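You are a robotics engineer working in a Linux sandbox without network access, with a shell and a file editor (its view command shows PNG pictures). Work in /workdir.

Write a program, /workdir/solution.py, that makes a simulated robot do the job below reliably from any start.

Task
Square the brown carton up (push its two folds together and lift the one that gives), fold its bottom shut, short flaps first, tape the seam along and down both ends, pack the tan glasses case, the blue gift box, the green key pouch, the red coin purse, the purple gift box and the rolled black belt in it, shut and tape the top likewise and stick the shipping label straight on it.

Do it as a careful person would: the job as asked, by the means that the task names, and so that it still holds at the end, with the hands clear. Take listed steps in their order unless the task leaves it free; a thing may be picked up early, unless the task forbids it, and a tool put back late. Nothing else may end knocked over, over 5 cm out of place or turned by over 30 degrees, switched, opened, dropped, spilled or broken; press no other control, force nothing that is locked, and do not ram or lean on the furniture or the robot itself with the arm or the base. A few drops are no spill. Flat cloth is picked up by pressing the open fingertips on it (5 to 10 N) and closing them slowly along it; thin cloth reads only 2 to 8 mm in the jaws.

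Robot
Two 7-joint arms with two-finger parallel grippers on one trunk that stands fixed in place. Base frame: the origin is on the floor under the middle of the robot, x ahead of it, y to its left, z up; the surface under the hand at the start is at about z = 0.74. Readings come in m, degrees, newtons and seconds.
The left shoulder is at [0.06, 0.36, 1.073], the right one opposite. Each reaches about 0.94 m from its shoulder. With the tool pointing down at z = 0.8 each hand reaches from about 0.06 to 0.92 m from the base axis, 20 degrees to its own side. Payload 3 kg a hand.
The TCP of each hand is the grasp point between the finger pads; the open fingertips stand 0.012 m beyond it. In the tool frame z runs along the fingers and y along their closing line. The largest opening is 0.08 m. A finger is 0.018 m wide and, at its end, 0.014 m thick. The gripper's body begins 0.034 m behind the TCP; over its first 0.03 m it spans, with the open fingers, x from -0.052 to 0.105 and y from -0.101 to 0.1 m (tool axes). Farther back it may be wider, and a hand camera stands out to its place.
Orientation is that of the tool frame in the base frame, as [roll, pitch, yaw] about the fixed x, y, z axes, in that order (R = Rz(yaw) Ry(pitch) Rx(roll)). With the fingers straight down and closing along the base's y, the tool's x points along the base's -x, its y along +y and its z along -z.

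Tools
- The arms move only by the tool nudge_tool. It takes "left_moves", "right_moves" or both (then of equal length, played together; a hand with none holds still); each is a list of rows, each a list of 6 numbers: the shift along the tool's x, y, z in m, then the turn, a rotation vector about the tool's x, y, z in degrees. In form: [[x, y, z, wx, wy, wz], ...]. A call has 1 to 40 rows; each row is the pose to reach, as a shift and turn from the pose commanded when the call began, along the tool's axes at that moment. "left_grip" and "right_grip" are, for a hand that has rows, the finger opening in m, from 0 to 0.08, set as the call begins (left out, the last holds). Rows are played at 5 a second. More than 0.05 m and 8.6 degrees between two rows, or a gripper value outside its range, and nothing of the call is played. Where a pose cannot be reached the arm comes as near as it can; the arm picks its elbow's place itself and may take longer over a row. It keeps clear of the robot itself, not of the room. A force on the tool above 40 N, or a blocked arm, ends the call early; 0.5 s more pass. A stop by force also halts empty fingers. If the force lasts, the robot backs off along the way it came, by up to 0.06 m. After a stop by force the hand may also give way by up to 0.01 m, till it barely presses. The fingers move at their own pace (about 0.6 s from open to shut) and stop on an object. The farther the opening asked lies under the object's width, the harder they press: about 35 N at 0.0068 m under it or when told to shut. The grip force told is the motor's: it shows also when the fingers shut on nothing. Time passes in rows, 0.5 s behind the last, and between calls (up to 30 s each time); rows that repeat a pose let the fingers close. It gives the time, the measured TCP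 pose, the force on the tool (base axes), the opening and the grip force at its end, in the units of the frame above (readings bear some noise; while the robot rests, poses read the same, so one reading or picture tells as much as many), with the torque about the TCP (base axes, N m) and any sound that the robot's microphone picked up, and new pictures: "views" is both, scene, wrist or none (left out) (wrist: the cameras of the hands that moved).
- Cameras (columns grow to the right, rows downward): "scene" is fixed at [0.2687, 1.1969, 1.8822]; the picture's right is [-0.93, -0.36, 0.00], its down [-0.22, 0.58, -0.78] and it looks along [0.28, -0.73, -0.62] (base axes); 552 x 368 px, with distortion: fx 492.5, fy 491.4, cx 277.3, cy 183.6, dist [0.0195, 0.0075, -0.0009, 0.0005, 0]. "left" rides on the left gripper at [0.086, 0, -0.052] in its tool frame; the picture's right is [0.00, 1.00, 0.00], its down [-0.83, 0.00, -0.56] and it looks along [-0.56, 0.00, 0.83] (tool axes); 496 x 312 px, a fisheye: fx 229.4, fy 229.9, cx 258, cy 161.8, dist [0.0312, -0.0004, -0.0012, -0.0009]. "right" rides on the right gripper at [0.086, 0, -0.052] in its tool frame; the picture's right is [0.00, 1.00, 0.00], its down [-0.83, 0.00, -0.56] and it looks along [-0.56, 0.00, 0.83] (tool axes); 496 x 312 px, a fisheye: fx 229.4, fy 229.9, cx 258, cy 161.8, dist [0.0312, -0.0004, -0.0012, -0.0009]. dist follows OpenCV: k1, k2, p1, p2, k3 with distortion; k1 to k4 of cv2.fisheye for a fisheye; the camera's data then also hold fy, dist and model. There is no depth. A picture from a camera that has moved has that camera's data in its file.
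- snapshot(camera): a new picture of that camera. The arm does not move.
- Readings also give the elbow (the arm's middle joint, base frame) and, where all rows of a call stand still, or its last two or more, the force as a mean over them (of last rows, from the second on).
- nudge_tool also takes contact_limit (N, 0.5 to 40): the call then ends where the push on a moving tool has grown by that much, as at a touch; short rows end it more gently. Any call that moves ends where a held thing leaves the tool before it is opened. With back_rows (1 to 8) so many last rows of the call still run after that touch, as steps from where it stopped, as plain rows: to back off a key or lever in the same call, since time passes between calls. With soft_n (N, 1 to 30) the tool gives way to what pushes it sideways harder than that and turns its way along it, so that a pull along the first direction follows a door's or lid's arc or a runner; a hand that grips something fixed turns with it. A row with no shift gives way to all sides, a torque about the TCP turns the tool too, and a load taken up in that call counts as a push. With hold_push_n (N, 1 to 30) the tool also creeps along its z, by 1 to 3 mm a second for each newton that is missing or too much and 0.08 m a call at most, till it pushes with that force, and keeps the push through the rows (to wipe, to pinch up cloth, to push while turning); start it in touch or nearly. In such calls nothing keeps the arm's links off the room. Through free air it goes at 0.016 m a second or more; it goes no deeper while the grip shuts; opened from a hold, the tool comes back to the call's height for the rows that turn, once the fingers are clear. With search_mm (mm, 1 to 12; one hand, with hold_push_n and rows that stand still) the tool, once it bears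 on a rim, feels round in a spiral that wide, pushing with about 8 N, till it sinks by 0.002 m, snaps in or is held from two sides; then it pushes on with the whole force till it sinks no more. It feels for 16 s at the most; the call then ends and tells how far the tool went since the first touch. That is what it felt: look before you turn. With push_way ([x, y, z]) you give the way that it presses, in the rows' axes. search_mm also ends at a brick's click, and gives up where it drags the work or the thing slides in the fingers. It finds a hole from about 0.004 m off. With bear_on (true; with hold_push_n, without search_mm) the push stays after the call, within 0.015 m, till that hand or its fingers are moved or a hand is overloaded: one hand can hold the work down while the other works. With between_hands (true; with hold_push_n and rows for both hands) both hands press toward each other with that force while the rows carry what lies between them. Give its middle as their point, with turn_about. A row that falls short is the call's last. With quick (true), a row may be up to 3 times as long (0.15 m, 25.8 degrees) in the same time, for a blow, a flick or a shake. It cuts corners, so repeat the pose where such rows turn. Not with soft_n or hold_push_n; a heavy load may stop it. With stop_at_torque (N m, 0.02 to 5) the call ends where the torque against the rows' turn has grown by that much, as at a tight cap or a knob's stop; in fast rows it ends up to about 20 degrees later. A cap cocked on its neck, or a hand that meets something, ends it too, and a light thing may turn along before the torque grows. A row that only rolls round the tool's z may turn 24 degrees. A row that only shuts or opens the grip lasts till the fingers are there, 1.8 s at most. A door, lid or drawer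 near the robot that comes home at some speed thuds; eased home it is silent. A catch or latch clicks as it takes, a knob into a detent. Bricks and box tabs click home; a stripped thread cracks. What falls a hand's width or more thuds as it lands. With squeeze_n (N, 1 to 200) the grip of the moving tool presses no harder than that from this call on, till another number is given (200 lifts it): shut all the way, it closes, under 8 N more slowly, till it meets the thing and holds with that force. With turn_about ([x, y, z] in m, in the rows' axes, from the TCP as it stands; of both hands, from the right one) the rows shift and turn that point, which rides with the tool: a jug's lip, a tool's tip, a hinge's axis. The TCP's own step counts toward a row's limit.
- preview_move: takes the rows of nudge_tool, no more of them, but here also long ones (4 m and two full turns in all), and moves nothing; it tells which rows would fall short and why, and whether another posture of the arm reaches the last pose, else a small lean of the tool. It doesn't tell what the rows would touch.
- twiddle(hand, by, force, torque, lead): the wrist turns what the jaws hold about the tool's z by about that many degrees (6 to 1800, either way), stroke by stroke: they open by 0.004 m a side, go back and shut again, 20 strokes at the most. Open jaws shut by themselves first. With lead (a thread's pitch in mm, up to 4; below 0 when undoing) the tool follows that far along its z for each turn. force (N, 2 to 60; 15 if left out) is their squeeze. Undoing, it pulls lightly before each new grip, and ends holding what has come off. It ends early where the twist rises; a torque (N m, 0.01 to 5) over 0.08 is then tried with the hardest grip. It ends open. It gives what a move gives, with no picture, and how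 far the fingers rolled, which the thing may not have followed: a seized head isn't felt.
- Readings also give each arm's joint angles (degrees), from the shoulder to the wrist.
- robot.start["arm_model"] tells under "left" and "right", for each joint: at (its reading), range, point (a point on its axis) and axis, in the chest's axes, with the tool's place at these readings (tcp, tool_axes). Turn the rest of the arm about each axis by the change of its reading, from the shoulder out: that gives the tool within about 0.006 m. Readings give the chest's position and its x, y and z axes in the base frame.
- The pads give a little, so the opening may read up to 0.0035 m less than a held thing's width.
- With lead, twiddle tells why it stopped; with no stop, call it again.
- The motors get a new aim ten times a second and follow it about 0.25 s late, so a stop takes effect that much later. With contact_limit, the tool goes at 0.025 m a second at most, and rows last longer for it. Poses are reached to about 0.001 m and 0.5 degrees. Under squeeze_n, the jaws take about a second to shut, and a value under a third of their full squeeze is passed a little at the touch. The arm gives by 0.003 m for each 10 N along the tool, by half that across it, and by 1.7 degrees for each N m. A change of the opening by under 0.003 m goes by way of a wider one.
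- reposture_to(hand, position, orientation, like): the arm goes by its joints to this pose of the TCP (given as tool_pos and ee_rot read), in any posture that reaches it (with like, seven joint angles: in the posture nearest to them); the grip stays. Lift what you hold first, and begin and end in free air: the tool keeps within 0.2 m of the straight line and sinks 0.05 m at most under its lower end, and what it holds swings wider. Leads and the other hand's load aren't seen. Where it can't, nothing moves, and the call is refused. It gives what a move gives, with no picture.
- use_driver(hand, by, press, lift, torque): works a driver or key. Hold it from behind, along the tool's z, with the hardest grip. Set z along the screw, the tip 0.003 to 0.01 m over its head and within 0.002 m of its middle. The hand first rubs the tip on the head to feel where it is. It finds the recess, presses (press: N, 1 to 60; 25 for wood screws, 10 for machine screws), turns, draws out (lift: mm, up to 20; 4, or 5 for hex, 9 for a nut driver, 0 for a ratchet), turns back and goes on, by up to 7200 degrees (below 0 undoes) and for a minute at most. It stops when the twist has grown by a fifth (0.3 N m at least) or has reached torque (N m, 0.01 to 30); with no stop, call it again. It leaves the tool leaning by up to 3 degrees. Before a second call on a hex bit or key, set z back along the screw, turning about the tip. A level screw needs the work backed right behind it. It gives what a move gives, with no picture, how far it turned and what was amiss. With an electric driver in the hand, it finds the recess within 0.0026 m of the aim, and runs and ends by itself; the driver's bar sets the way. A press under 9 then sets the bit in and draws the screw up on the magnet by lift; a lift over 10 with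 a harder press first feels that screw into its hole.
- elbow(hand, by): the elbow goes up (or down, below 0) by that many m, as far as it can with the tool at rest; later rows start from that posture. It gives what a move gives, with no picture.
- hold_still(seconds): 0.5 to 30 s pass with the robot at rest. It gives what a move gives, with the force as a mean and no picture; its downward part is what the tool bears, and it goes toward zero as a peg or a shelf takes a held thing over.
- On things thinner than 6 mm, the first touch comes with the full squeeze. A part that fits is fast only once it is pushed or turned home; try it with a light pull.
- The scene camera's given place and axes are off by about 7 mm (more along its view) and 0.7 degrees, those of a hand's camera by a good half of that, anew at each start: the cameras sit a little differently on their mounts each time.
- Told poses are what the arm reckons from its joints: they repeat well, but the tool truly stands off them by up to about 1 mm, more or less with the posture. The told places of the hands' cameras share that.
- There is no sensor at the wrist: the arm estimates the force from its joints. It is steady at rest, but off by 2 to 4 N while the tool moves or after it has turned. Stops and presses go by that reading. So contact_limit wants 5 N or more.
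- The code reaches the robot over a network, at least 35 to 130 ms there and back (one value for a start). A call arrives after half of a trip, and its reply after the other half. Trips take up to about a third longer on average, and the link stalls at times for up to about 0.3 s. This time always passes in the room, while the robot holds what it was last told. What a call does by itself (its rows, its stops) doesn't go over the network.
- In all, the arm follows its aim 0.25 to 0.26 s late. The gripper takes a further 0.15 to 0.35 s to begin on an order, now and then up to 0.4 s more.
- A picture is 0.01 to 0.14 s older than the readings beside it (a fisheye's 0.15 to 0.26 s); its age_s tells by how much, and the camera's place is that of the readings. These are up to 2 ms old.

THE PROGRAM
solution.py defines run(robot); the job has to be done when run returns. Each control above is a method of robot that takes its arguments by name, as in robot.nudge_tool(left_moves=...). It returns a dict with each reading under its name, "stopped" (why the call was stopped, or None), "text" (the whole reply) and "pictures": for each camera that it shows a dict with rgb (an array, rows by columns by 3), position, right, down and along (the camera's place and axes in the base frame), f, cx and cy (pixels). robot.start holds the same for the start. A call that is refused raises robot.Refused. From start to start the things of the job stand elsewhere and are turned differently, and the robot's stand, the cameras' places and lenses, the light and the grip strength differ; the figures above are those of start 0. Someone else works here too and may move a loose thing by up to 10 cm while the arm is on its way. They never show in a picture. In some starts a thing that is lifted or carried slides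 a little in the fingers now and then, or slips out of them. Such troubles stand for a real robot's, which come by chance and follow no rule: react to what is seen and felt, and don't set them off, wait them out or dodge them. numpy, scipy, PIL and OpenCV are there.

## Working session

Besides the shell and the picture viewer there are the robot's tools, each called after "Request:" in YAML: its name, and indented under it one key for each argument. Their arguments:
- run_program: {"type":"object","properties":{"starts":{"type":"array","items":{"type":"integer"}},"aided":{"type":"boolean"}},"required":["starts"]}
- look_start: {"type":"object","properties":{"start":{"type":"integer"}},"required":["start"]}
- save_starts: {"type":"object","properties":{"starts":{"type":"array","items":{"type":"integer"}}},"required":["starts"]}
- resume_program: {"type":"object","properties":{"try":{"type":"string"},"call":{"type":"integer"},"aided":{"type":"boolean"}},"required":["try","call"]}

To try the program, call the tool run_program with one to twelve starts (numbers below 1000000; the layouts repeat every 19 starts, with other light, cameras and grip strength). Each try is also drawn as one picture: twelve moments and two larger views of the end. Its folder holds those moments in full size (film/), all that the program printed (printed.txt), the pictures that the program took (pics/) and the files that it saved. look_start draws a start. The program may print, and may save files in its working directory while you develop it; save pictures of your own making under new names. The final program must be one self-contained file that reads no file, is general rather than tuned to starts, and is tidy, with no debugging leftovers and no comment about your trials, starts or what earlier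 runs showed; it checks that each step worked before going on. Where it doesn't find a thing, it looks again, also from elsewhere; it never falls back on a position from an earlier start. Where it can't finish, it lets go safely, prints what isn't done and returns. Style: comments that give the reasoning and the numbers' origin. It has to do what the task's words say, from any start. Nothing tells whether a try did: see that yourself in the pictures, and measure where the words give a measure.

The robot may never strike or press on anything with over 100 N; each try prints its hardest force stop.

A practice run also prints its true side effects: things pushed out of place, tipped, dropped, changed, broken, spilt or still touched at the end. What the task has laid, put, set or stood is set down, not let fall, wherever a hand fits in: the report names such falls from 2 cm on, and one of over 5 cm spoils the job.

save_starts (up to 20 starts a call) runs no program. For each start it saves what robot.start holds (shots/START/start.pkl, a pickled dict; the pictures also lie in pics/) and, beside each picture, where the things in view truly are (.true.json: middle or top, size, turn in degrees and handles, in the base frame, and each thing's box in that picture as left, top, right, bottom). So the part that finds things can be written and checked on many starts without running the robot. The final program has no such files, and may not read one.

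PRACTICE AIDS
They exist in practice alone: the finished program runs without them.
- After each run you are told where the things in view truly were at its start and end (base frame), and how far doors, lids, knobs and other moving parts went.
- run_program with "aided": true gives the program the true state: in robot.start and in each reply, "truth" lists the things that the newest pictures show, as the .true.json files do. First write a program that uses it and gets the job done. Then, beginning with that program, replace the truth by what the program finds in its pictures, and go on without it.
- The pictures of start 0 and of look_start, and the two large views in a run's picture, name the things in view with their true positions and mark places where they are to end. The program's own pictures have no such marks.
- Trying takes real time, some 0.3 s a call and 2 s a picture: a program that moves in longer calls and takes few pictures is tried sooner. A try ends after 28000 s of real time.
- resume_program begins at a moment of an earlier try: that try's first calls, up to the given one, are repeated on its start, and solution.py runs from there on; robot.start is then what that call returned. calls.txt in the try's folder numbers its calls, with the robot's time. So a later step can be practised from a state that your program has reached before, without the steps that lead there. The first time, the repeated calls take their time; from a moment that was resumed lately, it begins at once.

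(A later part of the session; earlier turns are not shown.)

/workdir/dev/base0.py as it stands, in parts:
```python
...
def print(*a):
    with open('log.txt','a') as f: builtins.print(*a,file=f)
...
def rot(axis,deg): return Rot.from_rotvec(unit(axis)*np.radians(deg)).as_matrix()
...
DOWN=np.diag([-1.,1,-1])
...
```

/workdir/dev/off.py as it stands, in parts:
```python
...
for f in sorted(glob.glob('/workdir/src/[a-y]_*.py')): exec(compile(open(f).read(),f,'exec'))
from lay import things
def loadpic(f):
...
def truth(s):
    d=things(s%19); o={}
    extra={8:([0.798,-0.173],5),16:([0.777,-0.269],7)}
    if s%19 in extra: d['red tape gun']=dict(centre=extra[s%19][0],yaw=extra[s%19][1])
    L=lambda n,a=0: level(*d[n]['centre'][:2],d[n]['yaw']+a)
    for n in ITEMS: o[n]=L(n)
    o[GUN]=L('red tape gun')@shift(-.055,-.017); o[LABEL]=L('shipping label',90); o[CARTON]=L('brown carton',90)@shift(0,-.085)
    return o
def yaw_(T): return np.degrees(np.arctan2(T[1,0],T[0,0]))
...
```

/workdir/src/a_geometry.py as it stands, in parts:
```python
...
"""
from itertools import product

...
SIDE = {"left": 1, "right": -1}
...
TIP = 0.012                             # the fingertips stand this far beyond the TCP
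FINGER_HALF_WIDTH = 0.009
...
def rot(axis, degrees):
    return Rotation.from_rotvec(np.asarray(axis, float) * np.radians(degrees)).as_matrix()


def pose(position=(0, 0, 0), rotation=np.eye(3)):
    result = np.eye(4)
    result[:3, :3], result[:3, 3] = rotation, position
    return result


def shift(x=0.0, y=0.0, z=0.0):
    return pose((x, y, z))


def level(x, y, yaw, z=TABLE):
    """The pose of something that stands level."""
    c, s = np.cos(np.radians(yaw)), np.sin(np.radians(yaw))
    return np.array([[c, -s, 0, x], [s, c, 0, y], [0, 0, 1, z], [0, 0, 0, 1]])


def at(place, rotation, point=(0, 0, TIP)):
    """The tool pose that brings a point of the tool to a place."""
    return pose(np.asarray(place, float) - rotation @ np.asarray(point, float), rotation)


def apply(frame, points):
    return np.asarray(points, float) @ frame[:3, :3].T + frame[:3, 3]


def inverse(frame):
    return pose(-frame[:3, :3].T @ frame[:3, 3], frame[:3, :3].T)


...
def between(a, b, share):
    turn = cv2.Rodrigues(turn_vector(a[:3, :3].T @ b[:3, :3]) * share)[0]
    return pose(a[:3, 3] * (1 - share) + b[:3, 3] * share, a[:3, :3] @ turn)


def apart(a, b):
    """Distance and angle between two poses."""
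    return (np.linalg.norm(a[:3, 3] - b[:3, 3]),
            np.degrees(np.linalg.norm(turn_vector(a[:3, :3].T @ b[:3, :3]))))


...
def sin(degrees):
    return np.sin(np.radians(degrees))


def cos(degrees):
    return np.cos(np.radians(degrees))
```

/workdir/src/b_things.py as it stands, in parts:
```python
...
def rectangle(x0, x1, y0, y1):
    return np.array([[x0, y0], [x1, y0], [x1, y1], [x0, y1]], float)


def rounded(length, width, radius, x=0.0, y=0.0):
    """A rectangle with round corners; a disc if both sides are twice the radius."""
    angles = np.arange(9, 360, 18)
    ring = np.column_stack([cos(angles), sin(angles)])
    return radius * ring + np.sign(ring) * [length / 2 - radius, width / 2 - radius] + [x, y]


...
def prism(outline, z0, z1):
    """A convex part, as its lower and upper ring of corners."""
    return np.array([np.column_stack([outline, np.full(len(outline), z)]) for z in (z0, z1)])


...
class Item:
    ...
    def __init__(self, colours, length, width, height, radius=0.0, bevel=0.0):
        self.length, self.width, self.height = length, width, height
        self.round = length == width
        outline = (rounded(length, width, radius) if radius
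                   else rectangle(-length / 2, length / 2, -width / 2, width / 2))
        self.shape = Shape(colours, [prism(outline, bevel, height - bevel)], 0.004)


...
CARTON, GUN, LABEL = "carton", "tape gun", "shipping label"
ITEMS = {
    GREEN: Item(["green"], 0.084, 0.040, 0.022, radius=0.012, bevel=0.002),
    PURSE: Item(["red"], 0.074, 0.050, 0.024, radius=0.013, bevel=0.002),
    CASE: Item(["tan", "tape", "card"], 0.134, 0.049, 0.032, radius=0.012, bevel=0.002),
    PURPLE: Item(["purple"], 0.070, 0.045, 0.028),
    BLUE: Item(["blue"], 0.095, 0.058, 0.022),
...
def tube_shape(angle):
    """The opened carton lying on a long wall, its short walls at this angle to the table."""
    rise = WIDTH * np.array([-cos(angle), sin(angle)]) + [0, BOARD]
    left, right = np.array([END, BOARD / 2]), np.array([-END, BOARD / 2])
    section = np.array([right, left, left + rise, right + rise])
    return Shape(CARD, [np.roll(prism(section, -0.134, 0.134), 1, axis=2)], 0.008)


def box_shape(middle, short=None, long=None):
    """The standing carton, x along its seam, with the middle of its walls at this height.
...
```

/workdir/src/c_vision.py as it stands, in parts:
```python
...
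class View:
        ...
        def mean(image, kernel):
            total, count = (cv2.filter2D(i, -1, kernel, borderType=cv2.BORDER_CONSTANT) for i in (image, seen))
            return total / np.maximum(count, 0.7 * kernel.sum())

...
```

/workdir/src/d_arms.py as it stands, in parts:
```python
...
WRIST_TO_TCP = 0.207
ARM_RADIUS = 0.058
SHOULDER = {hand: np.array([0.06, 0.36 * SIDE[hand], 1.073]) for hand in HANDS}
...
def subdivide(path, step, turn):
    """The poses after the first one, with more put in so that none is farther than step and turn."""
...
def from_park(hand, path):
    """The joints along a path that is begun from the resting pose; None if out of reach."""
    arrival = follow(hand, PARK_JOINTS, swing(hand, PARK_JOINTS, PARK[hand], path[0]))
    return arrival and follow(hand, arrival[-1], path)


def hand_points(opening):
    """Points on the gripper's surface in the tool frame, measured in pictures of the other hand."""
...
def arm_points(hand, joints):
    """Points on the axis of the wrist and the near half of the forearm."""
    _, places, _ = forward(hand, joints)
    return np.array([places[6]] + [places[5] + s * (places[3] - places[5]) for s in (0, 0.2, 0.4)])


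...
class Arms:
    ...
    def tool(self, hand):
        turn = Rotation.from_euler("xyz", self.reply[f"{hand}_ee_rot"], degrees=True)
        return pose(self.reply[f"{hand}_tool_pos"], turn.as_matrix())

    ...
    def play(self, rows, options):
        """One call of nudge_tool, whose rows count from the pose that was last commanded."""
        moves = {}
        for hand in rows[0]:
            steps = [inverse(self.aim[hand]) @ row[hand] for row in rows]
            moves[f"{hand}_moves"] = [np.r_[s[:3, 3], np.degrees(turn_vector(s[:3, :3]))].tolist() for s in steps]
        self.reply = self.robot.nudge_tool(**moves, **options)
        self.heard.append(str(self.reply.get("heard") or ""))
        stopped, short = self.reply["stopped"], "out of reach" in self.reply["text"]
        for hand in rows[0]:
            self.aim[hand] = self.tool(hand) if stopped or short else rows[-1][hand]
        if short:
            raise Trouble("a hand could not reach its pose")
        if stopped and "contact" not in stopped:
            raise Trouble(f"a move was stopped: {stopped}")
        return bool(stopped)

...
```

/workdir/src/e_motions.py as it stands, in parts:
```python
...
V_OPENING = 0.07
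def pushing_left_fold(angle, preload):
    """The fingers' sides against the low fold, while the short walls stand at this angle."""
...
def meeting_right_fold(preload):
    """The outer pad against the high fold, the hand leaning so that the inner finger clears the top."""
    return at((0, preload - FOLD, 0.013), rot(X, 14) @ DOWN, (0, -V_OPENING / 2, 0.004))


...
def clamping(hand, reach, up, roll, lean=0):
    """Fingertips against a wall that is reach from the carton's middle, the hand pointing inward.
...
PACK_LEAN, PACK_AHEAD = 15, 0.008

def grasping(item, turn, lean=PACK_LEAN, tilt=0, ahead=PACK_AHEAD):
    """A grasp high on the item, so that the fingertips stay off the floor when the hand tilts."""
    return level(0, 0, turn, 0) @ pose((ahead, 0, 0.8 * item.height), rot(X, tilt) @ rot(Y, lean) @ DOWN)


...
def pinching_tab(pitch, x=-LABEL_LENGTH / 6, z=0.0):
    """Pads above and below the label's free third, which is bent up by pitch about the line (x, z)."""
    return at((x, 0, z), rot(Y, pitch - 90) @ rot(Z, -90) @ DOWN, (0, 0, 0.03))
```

```bash
cd /workdir/src && sed -i 's/if stopped and "contact" not in stopped:/if stopped and "changed by as much" not in stopped:/' d_arms.py && cat > f_plan.py <<'EOF'
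# ---------------------------------------------------------------------------- planning

class Solid:
    """The room that a thing takes, as blocks (x0, x1, y0, y1, z0, z1, radius of the upright edges)."""

    def __init__(self, *blocks):
        blocks = np.array(blocks, float)
        self.centres = (blocks[:, 0:6:2] + blocks[:, 1:6:2]) / 2
        self.halves = (blocks[:, 1:6:2] - blocks[:, 0:6:2]) / 2
        self.radii = blocks[:, 6]
        rims = []
        for centre, half, radius in zip(self.centres, self.halves, self.radii):
            ring = rounded(*2 * half[:2], radius + 1e-6)
            for a, b in zip(ring, np.roll(ring, 1, 0)):
                count = int(np.linalg.norm(b - a) / 0.012 + 0.9)
                rims += [centre + np.r_[a + (b - a) * i / count, 0] for i in range(count)]
        self.rim = np.array(rims)

    def distance(self, place, points):
        beyond = abs(apply(inverse(place), points)[:, None] - self.centres) - self.halves
        flat = beyond[..., :2] + self.radii[:, None]
        flat = np.linalg.norm(np.maximum(flat, 0), axis=2) + np.minimum(flat.max(2), 0) - self.radii
        both = np.stack([flat, beyond[..., 2]], 2)
        return (np.linalg.norm(np.maximum(both, 0), axis=2) + np.minimum(both.max(2), 0)).min()


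def centred(half_x, half_y, z0, z1, radius=0.0):
    return -half_x, half_x, -half_y, half_y, z0, z1, radius


SOLIDS = {
    GUN: Solid((-0.1, 0.03, -0.011, 0.011, 0, 0.045, 0), (0.038, 0.148, -0.029, 0.081, 0, 0.058, 0.055),
               (0.12, 0.21, -0.047, 0.01, 0, 0.056, 0.012), (0.0, 0.06, 0.03, 0.047, 0, 0.008, 0)),
    LABEL: Solid((-0.034, 0.086, -0.06, 0.06, 0, FEEDER_HEIGHT, 0), (-0.057, 0, -0.038, 0.038, 0.073, 0.076, 0)),
    **{name: Solid(centred(item.length / 2, item.width / 2, 0, item.height, item.width / 2 * item.round))
       for name, item in ITEMS.items()}}
FLAT_SOLID = Solid(centred(FLAP_END, FOLD, 0, 0.014))
SQUARING_ROOM = Solid(centred(FLAP_END, FOLD, 0, 0.05), centred(0.04, FOLD + 0.03, 0, 0.05))
TURNING_RADIUS = np.hypot(END, FLANK)
TURNING_ROOM = Solid(centred(TURNING_RADIUS, TURNING_RADIUS, 0, 0.05, TURNING_RADIUS))

# The height of the walls' middle: on the open top flaps, and on the shut bottom.
ON_FLAPS, ON_BOTTOM = FLAP_END, LONG_CREASE + 0.001
FLOOR = 2 * BOARD
SPREAD = -33                # flaps that were bent out by 70 degrees rest here


def standing(middle, short=None, long=None):
    """The shape and the solid of the standing carton, for these angles of its upper flaps."""
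    top = middle + LONG_CREASE
    blocks = [centred(END, FLANK, 0, top + (BOARD if long is None else FLAP))]
    if long == SPREAD:
        blocks.append(centred(LENGTH / 2, FLANK + 0.05, top + 0.03, top + 0.075))
    if short == SPREAD:
        blocks.append(centred(END + 0.05, WIDTH / 2, top + 0.03, top + 0.075))
    return box_shape(middle, short, long), Solid(*blocks)


def lying(angle):
    return tube_shape(angle), Solid(centred(FLAP_END, END + 0.02, 0, 2 * FLANK))


def clearance(points, obstacles):
    """The least distance of the points from the (solid, pose) pairs."""
    return min([solid.distance(place, points) for solid, place in obstacles], default=1.0)


def gap(solid, place, obstacles):
    """The least distance of a solid from the obstacles; below 0 where one is in the other."""
    return min([min(other.distance(there, apply(place, solid.rim)), solid.distance(place, apply(there, other.rim)))
                for other, there in obstacles], default=1.0)


def swept(poses, points):
    return np.vstack([apply(tool, points) for tool in poses])


def things(places, names):
    return [(SOLIDS[name], places[name]) for name in names if name in places]


def station_at(y):
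    """Where the carton is taped. Only near this line can the right arm both reach the far wall with
    the gun upright and fold up enough for the near one; it follows from the arm's joint ranges."""
    left = max(y, 0)
    return level(0.645 - 0.15 * left, y, -12 + 35 * left)


def across(station):
    """The carton at the station with its seam along y, for the short flaps and for packing."""
    return level(*station[:2, 3], -90)


def plan_station(places):
    """The station nearest the middle with room to turn the carton over and to reach gun and label."""
    fixed, options = things(places, (GUN, LABEL)), []
    fetching = swept([places[GUN] @ pose((0, 0, GUN_GRIP_HEIGHT), DOWN),
                      places[LABEL] @ pinching_tab(30, z=FEEDER_HEIGHT),
                      places[LABEL] @ pinching_tab(30, -0.12, FEEDER_HEIGHT)], hand_points(0.05))
    for y in np.arange(-0.08, 0.165, 0.01):
        station = station_at(y)
        clamps = [station @ shift(z=ON_BOTTOM) @ clamping(hand, FLANK + room, 0.01, 0, 30)
                  for hand in HANDS for room in (0, 0.02)]
        room = min(gap(TURNING_ROOM, station, fixed), clearance(swept(clamps, hand_points(0.07)), fixed),
                   standing(ON_FLAPS)[1].distance(station, fetching))
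        crowd = sum(gap(TURNING_ROOM, station, [item]) < 0.015 for item in things(places, ITEMS))
        options.append((abs(y) + 0.05 * crowd + 20 * max(0, 0.02 - room), y))
    return station_at(min(options)[1])


def plan_drag(places):
    """A way for the flat carton to a place near the table's edge with room for the fingers at both folds.

    The gun and the feeder must not be touched; items cost extra, as they have to be moved first.
    """
    start, fixed, loose = places[CARTON], things(places, (GUN, LABEL)), things(places, ITEMS)
    hands = np.vstack([swept([pushing_left_fold(2, -0.01)], hand_points(0.04)),
                       swept([meeting_right_fold(-0.01)], hand_points(V_OPENING)),
                       swept([shift(z=FLANK) @ clamping(hand, END + 0.025, 0.05, -55) for hand in HANDS],
                             hand_points(0.035))])
    goals = []
    for y, yaw in product(start[1, 3] + np.arange(-0.08, 0.085, 0.01), range(-15, 16, 5)):
        goal = level(0.615, y, yaw)
        room = min(gap(SQUARING_ROOM, goal, fixed), clearance(apply(goal, hands), fixed))
        crowd = sum(gap(SQUARING_ROOM, goal, [item]) < 0.01 for item in loose)
        goals.append((0.3 * abs(y - start[1, 3]) + 0.002 * abs(yaw) + 0.05 * crowd + 20 * max(0, 0.015 - room), goal))
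    goal = min(goals, key=lambda option: option[0])[1]
    ways = []
    for dx, dy, share in product((0, 0.03), np.arange(-0.03, 0.035, 0.01), (0, 0.5, 1)):
        via = pose(between(start, goal, 0.5)[:3, 3] + [dx, dy, 0], between(start, goal, share)[:3, :3])
        way = subdivide([start, via, goal], 0.015, 4)
        squeeze = max(0.006 - gap(FLAT_SOLID, place, fixed) for place in way)
        crowd = sum(gap(*item, [(FLAT_SOLID, place) for place in way]) < 0.003 for item in loose)
        ways.append((dx + abs(dy) + 0.02 * abs(share - 0.5) + 0.05 * crowd + 30 * max(0, squeeze), way))
    return min(ways, key=lambda option: option[0])[1]


APPROACH = shift(z=-0.07)       # from here the hand camera looks straight at what is to be gripped
JAW_ROOM = 0.018                # the fingers open this much wider than the thing


def can_work(hand, tool, opening, obstacles):
    """Whether the hand can come to this pose, with 6 mm to spare all round."""
    flange = tool[:3, 3] - WRIST_TO_TCP * tool[:3, 2] - SHOULDER[hand]
    along = flange @ tool[:3, 2]
    if np.hypot(along, np.sqrt(flange @ flange - along ** 2) - 0.088) > 0.713:     # upper arm and forearm
        return False
    points = swept([tool, tool @ shift(z=-0.03), tool @ APPROACH], hand_points(opening))
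    if points[:, 2].min() < TABLE + 0.002 or clearance(points, obstacles) < 0.006:
        return False
    postures = from_park(hand, [tool @ APPROACH, tool])
    return bool(postures) and clearance(arm_points(hand, postures[-1]), obstacles) > ARM_RADIUS


def jaw_span(item, turn):
    return item.width if item.round or turn % 180 == 0 else item.length


def hands_for(place):
    """The hands that may reach a place, the nearer first."""
    return sorted((hand for hand in HANDS if SIDE[hand] * place[1, 3] > -0.2),
                  key=lambda hand: -SIDE[hand] * place[1, 3])


def turns_for(item, place, lengthwise=False):
    """The ways the hand can be turned on an item, those with the camera toward the robot first."""
    spacing = 15 if item.round else 90 if lengthwise and item.length < 0.072 else 180
    return sorted(range(0, 360, spacing), key=lambda turn: -(place @ level(0, 0, turn, 0))[0, 0])


def packing_grasp(name, place, obstacles):
    """(hand, turn) for a grasp with which the item can go straight into the carton, or None."""
    item = ITEMS[name]
    for hand, turn in product(hands_for(place), turns_for(item, place)):
        if can_work(hand, place @ grasping(item, turn), item.width + JAW_ROOM, obstacles):
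            return hand, turn
    return None


def any_grasps(name, place, obstacles):
    """(hand, turn, lean, tilt, ahead) of grasps that only have to move the item, the most upright first."""
    item = ITEMS[name]
    offsets = (0,) if item.round else (0, item.length / 6, -item.length / 6)
    options = sorted(product(turns_for(item, place, True), range(-40, 50, 5), (0, 8, -8, 16, -16, 24, -24), offsets),
                     key=lambda o: abs(o[1]) + 2.5 * abs(o[2]) + 1000 * abs(o[3]) + 25 * (jaw_span(item, o[0]) > 0.06))
    for (turn, lean, tilt, ahead), hand in product(options, hands_for(place)):
        opening = min(0.08, jaw_span(item, turn) + JAW_ROOM)
        if can_work(hand, place @ grasping(item, turn, lean, tilt, ahead), opening, obstacles):
            yield hand, turn, lean, tilt, ahead


def free_spot(name, place, grasp, obstacles, reserved, bare):
    """The nearest place on bare table to which this grasp can take the item, ready for packing."""
    hand, turn, lean, _, ahead = grasp
    item, solid = ITEMS[name], SOLIDS[name]
    cells = [(x, y) for x, y in product(np.arange(0.58, 0.85, 0.02), SIDE[hand] * np.arange(0.1, 0.8, 0.02))]
    for (x, y), yaw in product(sorted(cells, key=lambda cell: np.hypot(*(cell - place[:2, 3]))), range(0, 360, 30)):
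        spot = level(x, y, yaw - turn)
        rim = apply(spot, solid.rim)
        if not bare[np.int32((rim[:, 0] - MAP_X[0]) / MAP_STEP), np.int32((rim[:, 1] - MAP_Y[0]) / MAP_STEP)].all():
            continue
        if clearance(rim, obstacles) < 0.035 or clearance(rim, reserved) < 0.025:
            continue
        opening = min(0.08, jaw_span(item, turn) + JAW_ROOM)
        if (can_work(hand, spot @ grasping(item, turn, lean, 0, ahead), opening, obstacles)
                and packing_grasp(name, spot, obstacles + reserved[:1])):
            return spot
    return None


EOF
cd /workdir && python3 - <<'EOF'
s=open('src/e_motions.py').read()
s=s.replace('''    return level(0, 0, turn, 0) @ pose((ahead, 0, 0.8 * item.height), rot(X, tilt) @ rot(Y, lean) @ DOWN)''','''    height = 0.8 * item.height + 0.02 * abs(sin(tilt))
    return level(0, 0, turn, 0) @ pose((ahead, 0, height), rot(X, tilt) @ rot(Y, lean) @ DOWN)''')
open('src/e_motions.py','w').write(s)
EOF
cat > dev/t5.py <<'EOF'
exec(open('/workdir/dev/off.py').read())
for s in range(19):
    P=truth(s); t0=time.time()
    st=plan_station(P); way=plan_drag(P); g=way[-1]
    res=[(standing(ON_BOTTOM,SPREAD,SPREAD)[1],across(st)),(TURNING_ROOM,st),(SQUARING_ROOM,g)]+[(FLAT_SOLID,w) for w in way]
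    fx=things(P,(GUN,LABEL))
    o='%2d st %.2f flat %.2f %3.0f gap0 %.0f way %.0f end %.0f t%.0f|'%(s,st[1,3],g[1,3],yaw_(g),1000*gap(FLAT_SOLID,P[CARTON],fx),1000*min(gap(FLAT_SOLID,w,fx) for w in way),1000*gap(SQUARING_ROOM,g,fx),time.time()-t0)
    for n in ITEMS:
        ob=things(P,[m for m in SOLIDS if m!=n])
        inway=gap(SOLIDS[n],P[n],res[1:3])<0.01 or gap(SOLIDS[n],P[n],res[3:])<0.003
        pg=packing_grasp(n,P[n],ob+res[:1])
        if inway or not pg:
            a=next(any_grasps(n,P[n],ob+[(FLAT_SOLID,P[CARTON])]),None)
            o+=' %s%s%s'%(n.split()[0],'*'*inway,a and '(%s %d %d %d %.0f)'%(a[0][0],*a[1:4],a[4]*1000))
    print(o)
EOF
sed -i 's/^from lay import things/from lay import things as things_/; s/d=things(s%19)/d=things_(s%19)/' dev/off.py; sed -i "s/'\*'\*inway/'*'*int(inway)/" dev/t5.py; time python3 dev/t5.py
```

```text
 0 st -0.00 flat -0.09  -5 gap0 5 way 6 end 17 t1| green(r 0 0 0 14) redNone tan(l 180 25 0 22) rolled(l 45 0 0 0)
 1 st -0.00 flat 0.04   0 gap0 3 way 8 end 44 t1| redNone purple(r 270 40 0 0) blueNone rolled*(l 300 0 0 0)
 2 st -0.00 flat -0.05   0 gap0 31 way 31 end 39 t1| red(l 180 0 0 0) purple(r 180 -20 0 12)
 3 st -0.00 flat -0.05   0 gap0 31 way 31 end 39 t1| redNone purple(r 0 45 8 0) blue(r 0 0 0 0)
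 4 st 0.16 flat 0.23   0 gap0 8 way 15 end 65 t1| red*(l 180 0 0 0) purpleNone rolledNone
 5 st 0.07 flat 0.12  -0 gap0 7 way 8 end 25 t1| green(r 0 0 0 0) purple(r 0 25 0 0)
 6 st -0.00 flat 0.02   0 gap0 -1 way 6 end 24 t1| greenNone redNone
 7 st 0.12 flat 0.15 -15 gap0 6 way -1 end 14 t1| tan(l 0 10 16 0) purpleNone
 8 st 0.04 flat 0.13   0 gap0 36 way 39 end 44 t1| red(l 180 45 0 0) tan(l 180 -10 -16 -22)
 9 st 0.01 flat 0.08  -0 gap0 7 way 17 end 47 t1| redNone tan(l 0 0 -16 0) purple(r 270 45 -8 -12)
10 st -0.00 flat 0.03   0 gap0 24 way 18 end 38 t1| redNone purple(r 270 -15 0 0)
11 st 0.03 flat 0.10   0 gap0 31 way 31 end 39 t1| red(l 180 -10 0 0) purple(r 270 -20 8 0)
12 st 0.03 flat 0.10   0 gap0 31 way 31 end 39 t1| redNone blueNone
13 st 0.01 flat 0.10   0 gap0 10 way 11 end 33 t1| red*(l 180 0 0 0) purple(r 180 0 8 0) rolled*(l 165 0 0 0)
14 st 0.04 flat 0.14  -0 gap0 46 way 46 end 60 t1| green(r 0 0 0 0) purple(r 0 0 0 0)
15 st -0.00 flat -0.00   0 gap0 31 way 31 end 39 t1| purple(r 270 30 0 0)
16 st -0.00 flat 0.02  -0 gap0 13 way 17 end 39 t1| purple(r 0 40 0 12)
17 st 0.05 flat 0.14  -0 gap0 11 way 20 end 66 t1| redNone blueNone
18 st -0.00 flat -0.00   0 gap0 31 way 31 end 39 t1| tan(l 180 0 -16 0)
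real	0m19.125s
user	0m19.075s
sys	0m0.092s
```

```bash
cd /workdir && python3 - <<'EOF'
s=open('src/f_plan.py').read()
s=s[:s.index("def jaw_span")]+'''def hands_for(place):
    """The hands that may reach a place, the nearer first."""
    return sorted((hand for hand in HANDS if SIDE[hand] * place[1, 3] > -0.2),
                  key=lambda hand: -SIDE[hand] * place[1, 3])


def turns_for(place, spacing):
    """The ways the hand can be turned on a thing, those with the camera toward the robot first."""
    return sorted(range(0, 360, spacing), key=lambda turn: -(place @ level(0, 0, turn, 0))[0, 0])


class Hold(NamedTuple):
    """A hand on an item: the tool in the item's frame, the fingers' opening before they take hold,
    and the width that they then shut on (0 where they only press on its top)."""
    hand: str
    tool: np.ndarray
    opening: float
    width: float = 0.0

    def works(self, place, obstacles):
        return can_work(self.hand, place @ self.tool, self.opening, obstacles)


def packing_hold(name, place, obstacles):
    """A grasp with which the item can go straight into the carton, or None."""
    item = ITEMS[name]
    holds = (Hold(hand, grasping(item, turn), item.width + JAW_ROOM, item.width)
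             for hand, turn in product(hands_for(place), turns_for(place, 15 if item.round else 180)))
    return next((hold for hold in holds if hold.works(place, obstacles)), None)


def carrying_holds(name, place):
    """Grasps that only have to move the item, the most upright first."""
    item = ITEMS[name]
    spacing = 30 if item.round else 90 if item.length < 0.072 else 180
    for lean, hand, turn in product((0, 10, -10, 20, -20, 30, 38), hands_for(place), turns_for(place, spacing)):
        width = item.length if turn % 180 else item.width
        yield Hold(hand, grasping(item, turn, lean, 0), min(0.08, width + JAW_ROOM), width)


def sliding_holds(name, place):
    """Fingertips on the middle of the item's top. A leaning hand reaches up to 0.1 m farther."""
    for lean, hand, turn in product((0, 15, 25, 33, 40, 46), hands_for(place), turns_for(place, 15)):
        edge = (-FINGER_HALF_WIDTH * np.sign(lean), 0, TIP)
        yield Hold(hand, at((0, 0, ITEMS[name].height), rot(Z, turn) @ rot(Y, lean) @ DOWN, edge), 0.008)


def plan_shift(name, place, obstacles, reserved, bare):
    """(hold, goal) that brings an item to where it can be packed from, or at least picked up; or None.

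    The first of the reserved rooms is that of the open carton. Sliding is tried before carrying,
    as the fingers then need no room beside the item.
    """
    solid = SOLIDS[name]

    def on_table(spot):
        cells = np.int32((apply(spot, solid.rim)[:, :2] - [MAP_X[0], MAP_Y[0]]) / MAP_STEP)
        return bare[tuple(np.clip(cells, 0, np.array(bare.shape) - 1).T)].all()

    def ready(spot, margin):
        rim = apply(spot, solid.rim)
        return (on_table(spot) and clearance(rim, obstacles) > margin and clearance(rim, reserved) > 0.02
                and all(packing_hold(name, shift(*error) @ spot, obstacles + reserved[:1])
                        for error in ((0.008, 0.006), (0.008, -0.006))))

    least = min(gap(solid, place, obstacles) - 0.001, 0.008)
    slides = []
    for heading in range(0, 360, 15):
        for distance in np.arange(0.01, 0.2, 0.01):
            spot = shift(distance * cos(heading), distance * sin(heading)) @ place
            if not on_table(spot) or gap(solid, spot, obstacles) < least:
                break
            slides.append(spot)
    spots = [level(x, y, yaw) for x, y, yaw in
             product(np.arange(0.58, 0.85, 0.02), place[1, 3] + np.arange(-0.4, 0.41, 0.02), range(0, 360, 30))]
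    for options in (slides, spots):
        options.sort(key=lambda spot: np.dot(apart(spot, place), (1, 0.0005)))
    presses, grasps = (list(islice((hold for hold in holds(name, place) if hold.works(place, obstacles)), 4))
                       for holds in (sliding_holds, carrying_holds))

    def graspable(spot):
        return any(hold.works(spot, obstacles) and hold.works(shift(0.01) @ spot, obstacles)
                   for hold in carrying_holds(name, spot))

    for holds, goals, good in ((presses, slides, lambda spot: ready(spot, 0.03)),
                               (grasps, spots, lambda spot: ready(spot, 0.035)),
                               (presses, slides, lambda spot: ready(spot, 0.008)),
                               ([] if grasps else presses, slides, graspable)):
        for goal in filter(good, goals if holds else []):
            for hold in holds:
                if hold.works(goal, obstacles) and (hold.width or hold.works(between(place, goal, 0.5), obstacles)):
                    return hold, goal
    return None


'''
open('src/f_plan.py','w').write(s)
s=open('src/a_geometry.py').read().replace("from itertools import product","from itertools import islice, product\nfrom typing import NamedTuple")
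open('src/a_geometry.py','w').write(s)
s=open('src/e_motions.py').read()
s=s.replace("lean=PACK_LEAN, tilt=0, ahead","lean=PACK_LEAN, ahead").replace('''    height = 0.8 * item.height + 0.02 * abs(sin(tilt))
    return level(0, 0, turn, 0) @ pose((ahead, 0, height), rot(X, tilt) @ rot(Y, lean) @ DOWN)''','''    return level(0, 0, turn, 0) @ pose((ahead, 0, item.grip_height), rot(Y, lean) @ DOWN)''').replace('''    """A grasp high on the item, so that the fingertips stay off the floor when the hand tilts."""\n''','''    """The fingers shut across the item, ahead of its middle; with a lean above 0 the camera's side is raised."""\n''')
open('src/e_motions.py','w').write(s)
s=open('src/b_things.py').read().replace("        self.round = length == width\n","        self.round = length == width\n        self.grip_height = 0.8 * height     # so high that the fingertips stay off the floor in a tilt\n")
open('src/b_things.py','w').write(s)
EOF
cat > dev/t5.py <<'EOF'
exec(open('/workdir/dev/off.py').read())
def sim(s):
    P=truth(s); t0=time.time()
    st=plan_station(P); way=plan_drag(P); g=way[-1]
    ys=[P[n][1,3] for n in ITEMS]; bare=((MAP_X>.55)&(MAP_X<1.0))[:,None]&((MAP_Y>min(min(ys)-.06,P[CARTON][1,3]-.55))&(MAP_Y<max(max(ys)+.08,P[CARTON][1,3]+.58)))
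    box=(standing(ON_BOTTOM,SPREAD,SPREAD)[1],across(st))
    o=['%2d'%s]
    def fix(n,carton,res,tag):
        for k in range(3):
            ob=things(P,[m for m in SOLIDS if m!=n])
            if gap(SOLIDS[n],P[n],res[1:])>0.004 and (tag=='A' or packing_hold(n,P[n],ob+res[:1])): return True
            r=plan_shift(n,P[n],ob+[carton],res,bare)
            if not r: o.append('%s:%s FAIL'%(tag,n.split()[0])); return False
            o.append('%s:%s %s%.0f'%(tag,n.split()[0],'carry' if r[0].width else 'slide',100*apart(r[1],P[n])[0])); P[n]=r[1]
    for n in ITEMS: fix(n,(FLAT_SOLID,P[CARTON]),[box,(TURNING_ROOM,st),(SQUARING_ROOM,g)]+[(FLAT_SOLID,w) for w in way],'A')
    for n in ITEMS:
        if abs(P[n][1,3]-st[1,3])<0.3: fix(n,(FLAT_SOLID,g),[box,(TURNING_ROOM,st),(SQUARING_ROOM,g)],'B')
    for n in ITEMS: fix(n,box,[box],'C'); del P[n]
    return '  '.join(o)+'  t%.0f'%(time.time()-t0)
from multiprocessing import Pool
for r in Pool(2).imap(sim,range(19)): print(r)
EOF
time OMP_NUM_THREADS=1 OPENBLAS_NUM_THREADS=1 python3 dev/t5.py
```

```text
 0  B:red slide5  B:red carry11  B:tan slide10  B:rolled slide6  C:green slide4  t9
 1  A:rolled slide11  B:red slide7  B:red carry0  C:purple slide6  C:blue slide5  t6
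 2  B:red carry18  C:purple slide2  t3
 3  B:red slide5  C:purple slide2  C:purple carry18  C:blue slide3  t5
 4  A:red slide8  C:purple slide10  C:purple carry24  C:rolled FAIL  t7
 5  C:green slide2  C:purple carry19  t2
 6  B:red FAIL  C:green slide4  C:green carry11  C:red FAIL  t6
 7  C:tan slide5  C:purple FAIL  t2
 8  B:red slide5  C:tan slide5  t2
 9  B:red slide4  C:tan slide3  C:purple FAIL  t2
10  B:red slide7  C:purple carry23  t2
11  C:red slide6  C:purple slide1  C:purple carry23  t3
12  B:red slide8  C:blue slide4  t2
13  A:red slide4  A:rolled carry26  C:purple slide5  t3
14  C:green slide5  C:purple carry0  t3
15  C:purple carry22  t1
16  C:purple slide6  t1
17  B:red slide10  C:blue slide3  t2
18  C:tan slide5  t1
real	0m31.295s
user	1m0.896s
sys	0m0.122s
```

```bash
cd /workdir && python3 - <<'EOF'
s=open('src/f_plan.py').read()
s+='''def plan_next_shift(name, places, carton, reserved, bare):
    """(item, hold, goal) of the next move toward freeing this item: its own, or else a neighbour's."""
    def around(*absent):
        return things(places, [other for other in SOLIDS if other not in absent]) + [carton]

    plan = plan_shift(name, places[name], around(name), reserved, bare)
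    if plan:
        return name, *plan
    neighbours = [other for other in ITEMS if other in places and other != name]
    for other in sorted(neighbours, key=lambda other: apart(places[other], places[name])[0])[:2]:
        wish = plan_shift(name, places[name], around(name, other), reserved, bare)
        if wish:
            lane = [(ELBOW_ROOM, between(places[name], wish[1], share)) for share in (0, 0.5, 1)]
            plan = plan_shift(other, places[other], around(other), reserved + lane, bare)
            if plan:
                return other, *plan
    return None


'''
s=s.replace("TURNING_RADIUS = np.hypot","ELBOW_ROOM = Solid(centred(0.07, 0.07, 0, 0.05, 0.07))      # round an item that a hand is to get at\nTURNING_RADIUS = np.hypot")
open('src/f_plan.py','w').write(s)
s=open('dev/t5.py').read()
s=s.replace("r=plan_shift(n,P[n],ob+[carton],res,bare)","r=plan_next_shift(n,P,carton,res,bare)").replace("range(3)","range(4)")
s=s.replace("o.append('%s:%s %s%.0f'%(tag,n.split()[0],'carry' if r[0].width else 'slide',100*apart(r[1],P[n])[0])); P[n]=r[1]","m,*r=r; o.append('%s:%s %s%.0f'%(tag,m.split()[0],'carry' if r[0].width else 'slide',100*apart(r[1],P[m])[0])); P[m]=r[1]")
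s=s.replace("if not r: o.append('%s:%s FAIL'%(tag,n.split()[0]))","if not r: o.append('%s:%s FAIL %d/%d'%(tag,n.split()[0],sum(h.works(P[n],ob+[carton]) for h in sliding_holds(n,P[n])),sum(h.works(P[n],[]) for h in sliding_holds(n,P[n]))))").replace("range(19)","eval(sys.argv[1])")
open('dev/t5.py','w').write(s)
EOF
export OMP_NUM_THREADS=1 OPENBLAS_NUM_THREADS=1; python3 dev/t5.py 4,6,7,9
```

```text
 4  A:red slide8  C:purple slide10  C:purple carry24  C:rolled FAIL 0/11  t5
 6  B:rolled slide10  B:red slide6  C:green slide4  C:green carry11  t5
 7  C:tan slide5  C:purple FAIL 0/7  t2
 9  B:red slide4  C:tan slide3  C:purple FAIL 0/11  t3
```

```bash
cd /workdir && python3 - <<'EOF'
s=open('src/f_plan.py').read()
a=s.index("    for lean, hand, turn in product((0, 15, 25, 33"); b=s.index("def plan_shift")
s=s[:a]+'''    tips = prism(rectangle(-FINGER_HALF_WIDTH, FINGER_HALF_WIDTH, -0.016, 0.016), TIP, TIP)[0]
    leans = [(0, 0), *product((15, 25, 33, 40, 46), range(0, 360, 20))]
    for (lean, toward), hand, turn in product(leans, hands_for(place), turns_for(np.eye(4), 15)):
        rotation = rot(Z, toward) @ rot(Y, lean) @ rot(Z, turn) @ DOWN
        heights = tips @ rotation[2]
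        lowest = tips[heights < heights.min() + 0.001].mean(0)
        yield Hold(hand, inverse(place) @ at(place[:3, 3] + ITEMS[name].height * Z, rotation, lowest), 0.004)


'''+s[b:]
open('src/f_plan.py','w').write(s)
s=open('src/a_geometry.py').read().replace("    return Rotation.from_rotvec(np.asarray(axis, float) * np.radians(degrees)).as_matrix()","    return cv2.Rodrigues(axis * np.radians(degrees))[0]")
open('src/a_geometry.py','w').write(s)
EOF
export OMP_NUM_THREADS=1 OPENBLAS_NUM_THREADS=1; python3 dev/t5.py "range(19)"
```

```text
 0  B:red slide5  B:red carry11  B:tan slide10  B:rolled slide6  C:green slide4  t6
 1  A:rolled slide11  B:red slide7  B:red carry0  C:purple slide6  C:blue slide5  t4
 2  B:red carry18  C:purple slide2  t2
 3  B:red slide5  C:purple slide2  C:purple carry18  C:blue slide3  t4
 4  A:red slide8  C:purple slide5  C:purple carry17  C:rolled slide6  t4
 5  C:green slide2  C:purple carry19  t2
 6  B:rolled slide10  B:red slide6  C:green slide4  C:green carry11  t5
 7  C:tan slide5  C:purple slide8  t2
 8  B:red slide5  C:tan slide5  t2
 9  B:red slide4  C:tan slide3  C:purple slide13  C:purple carry21  t4
10  B:red slide7  C:purple carry23  t2
11  C:red slide6  C:purple slide1  C:purple carry23  t3
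12  B:red slide8  C:blue slide4  t2
13  A:red slide5  A:rolled carry26  C:purple slide5  t3
14  C:green slide5  C:purple carry0  t3
15  C:purple carry22  t1
16  C:purple slide6  t1
17  B:red slide12  C:blue slide3  t2
18  C:tan slide5  t1
```

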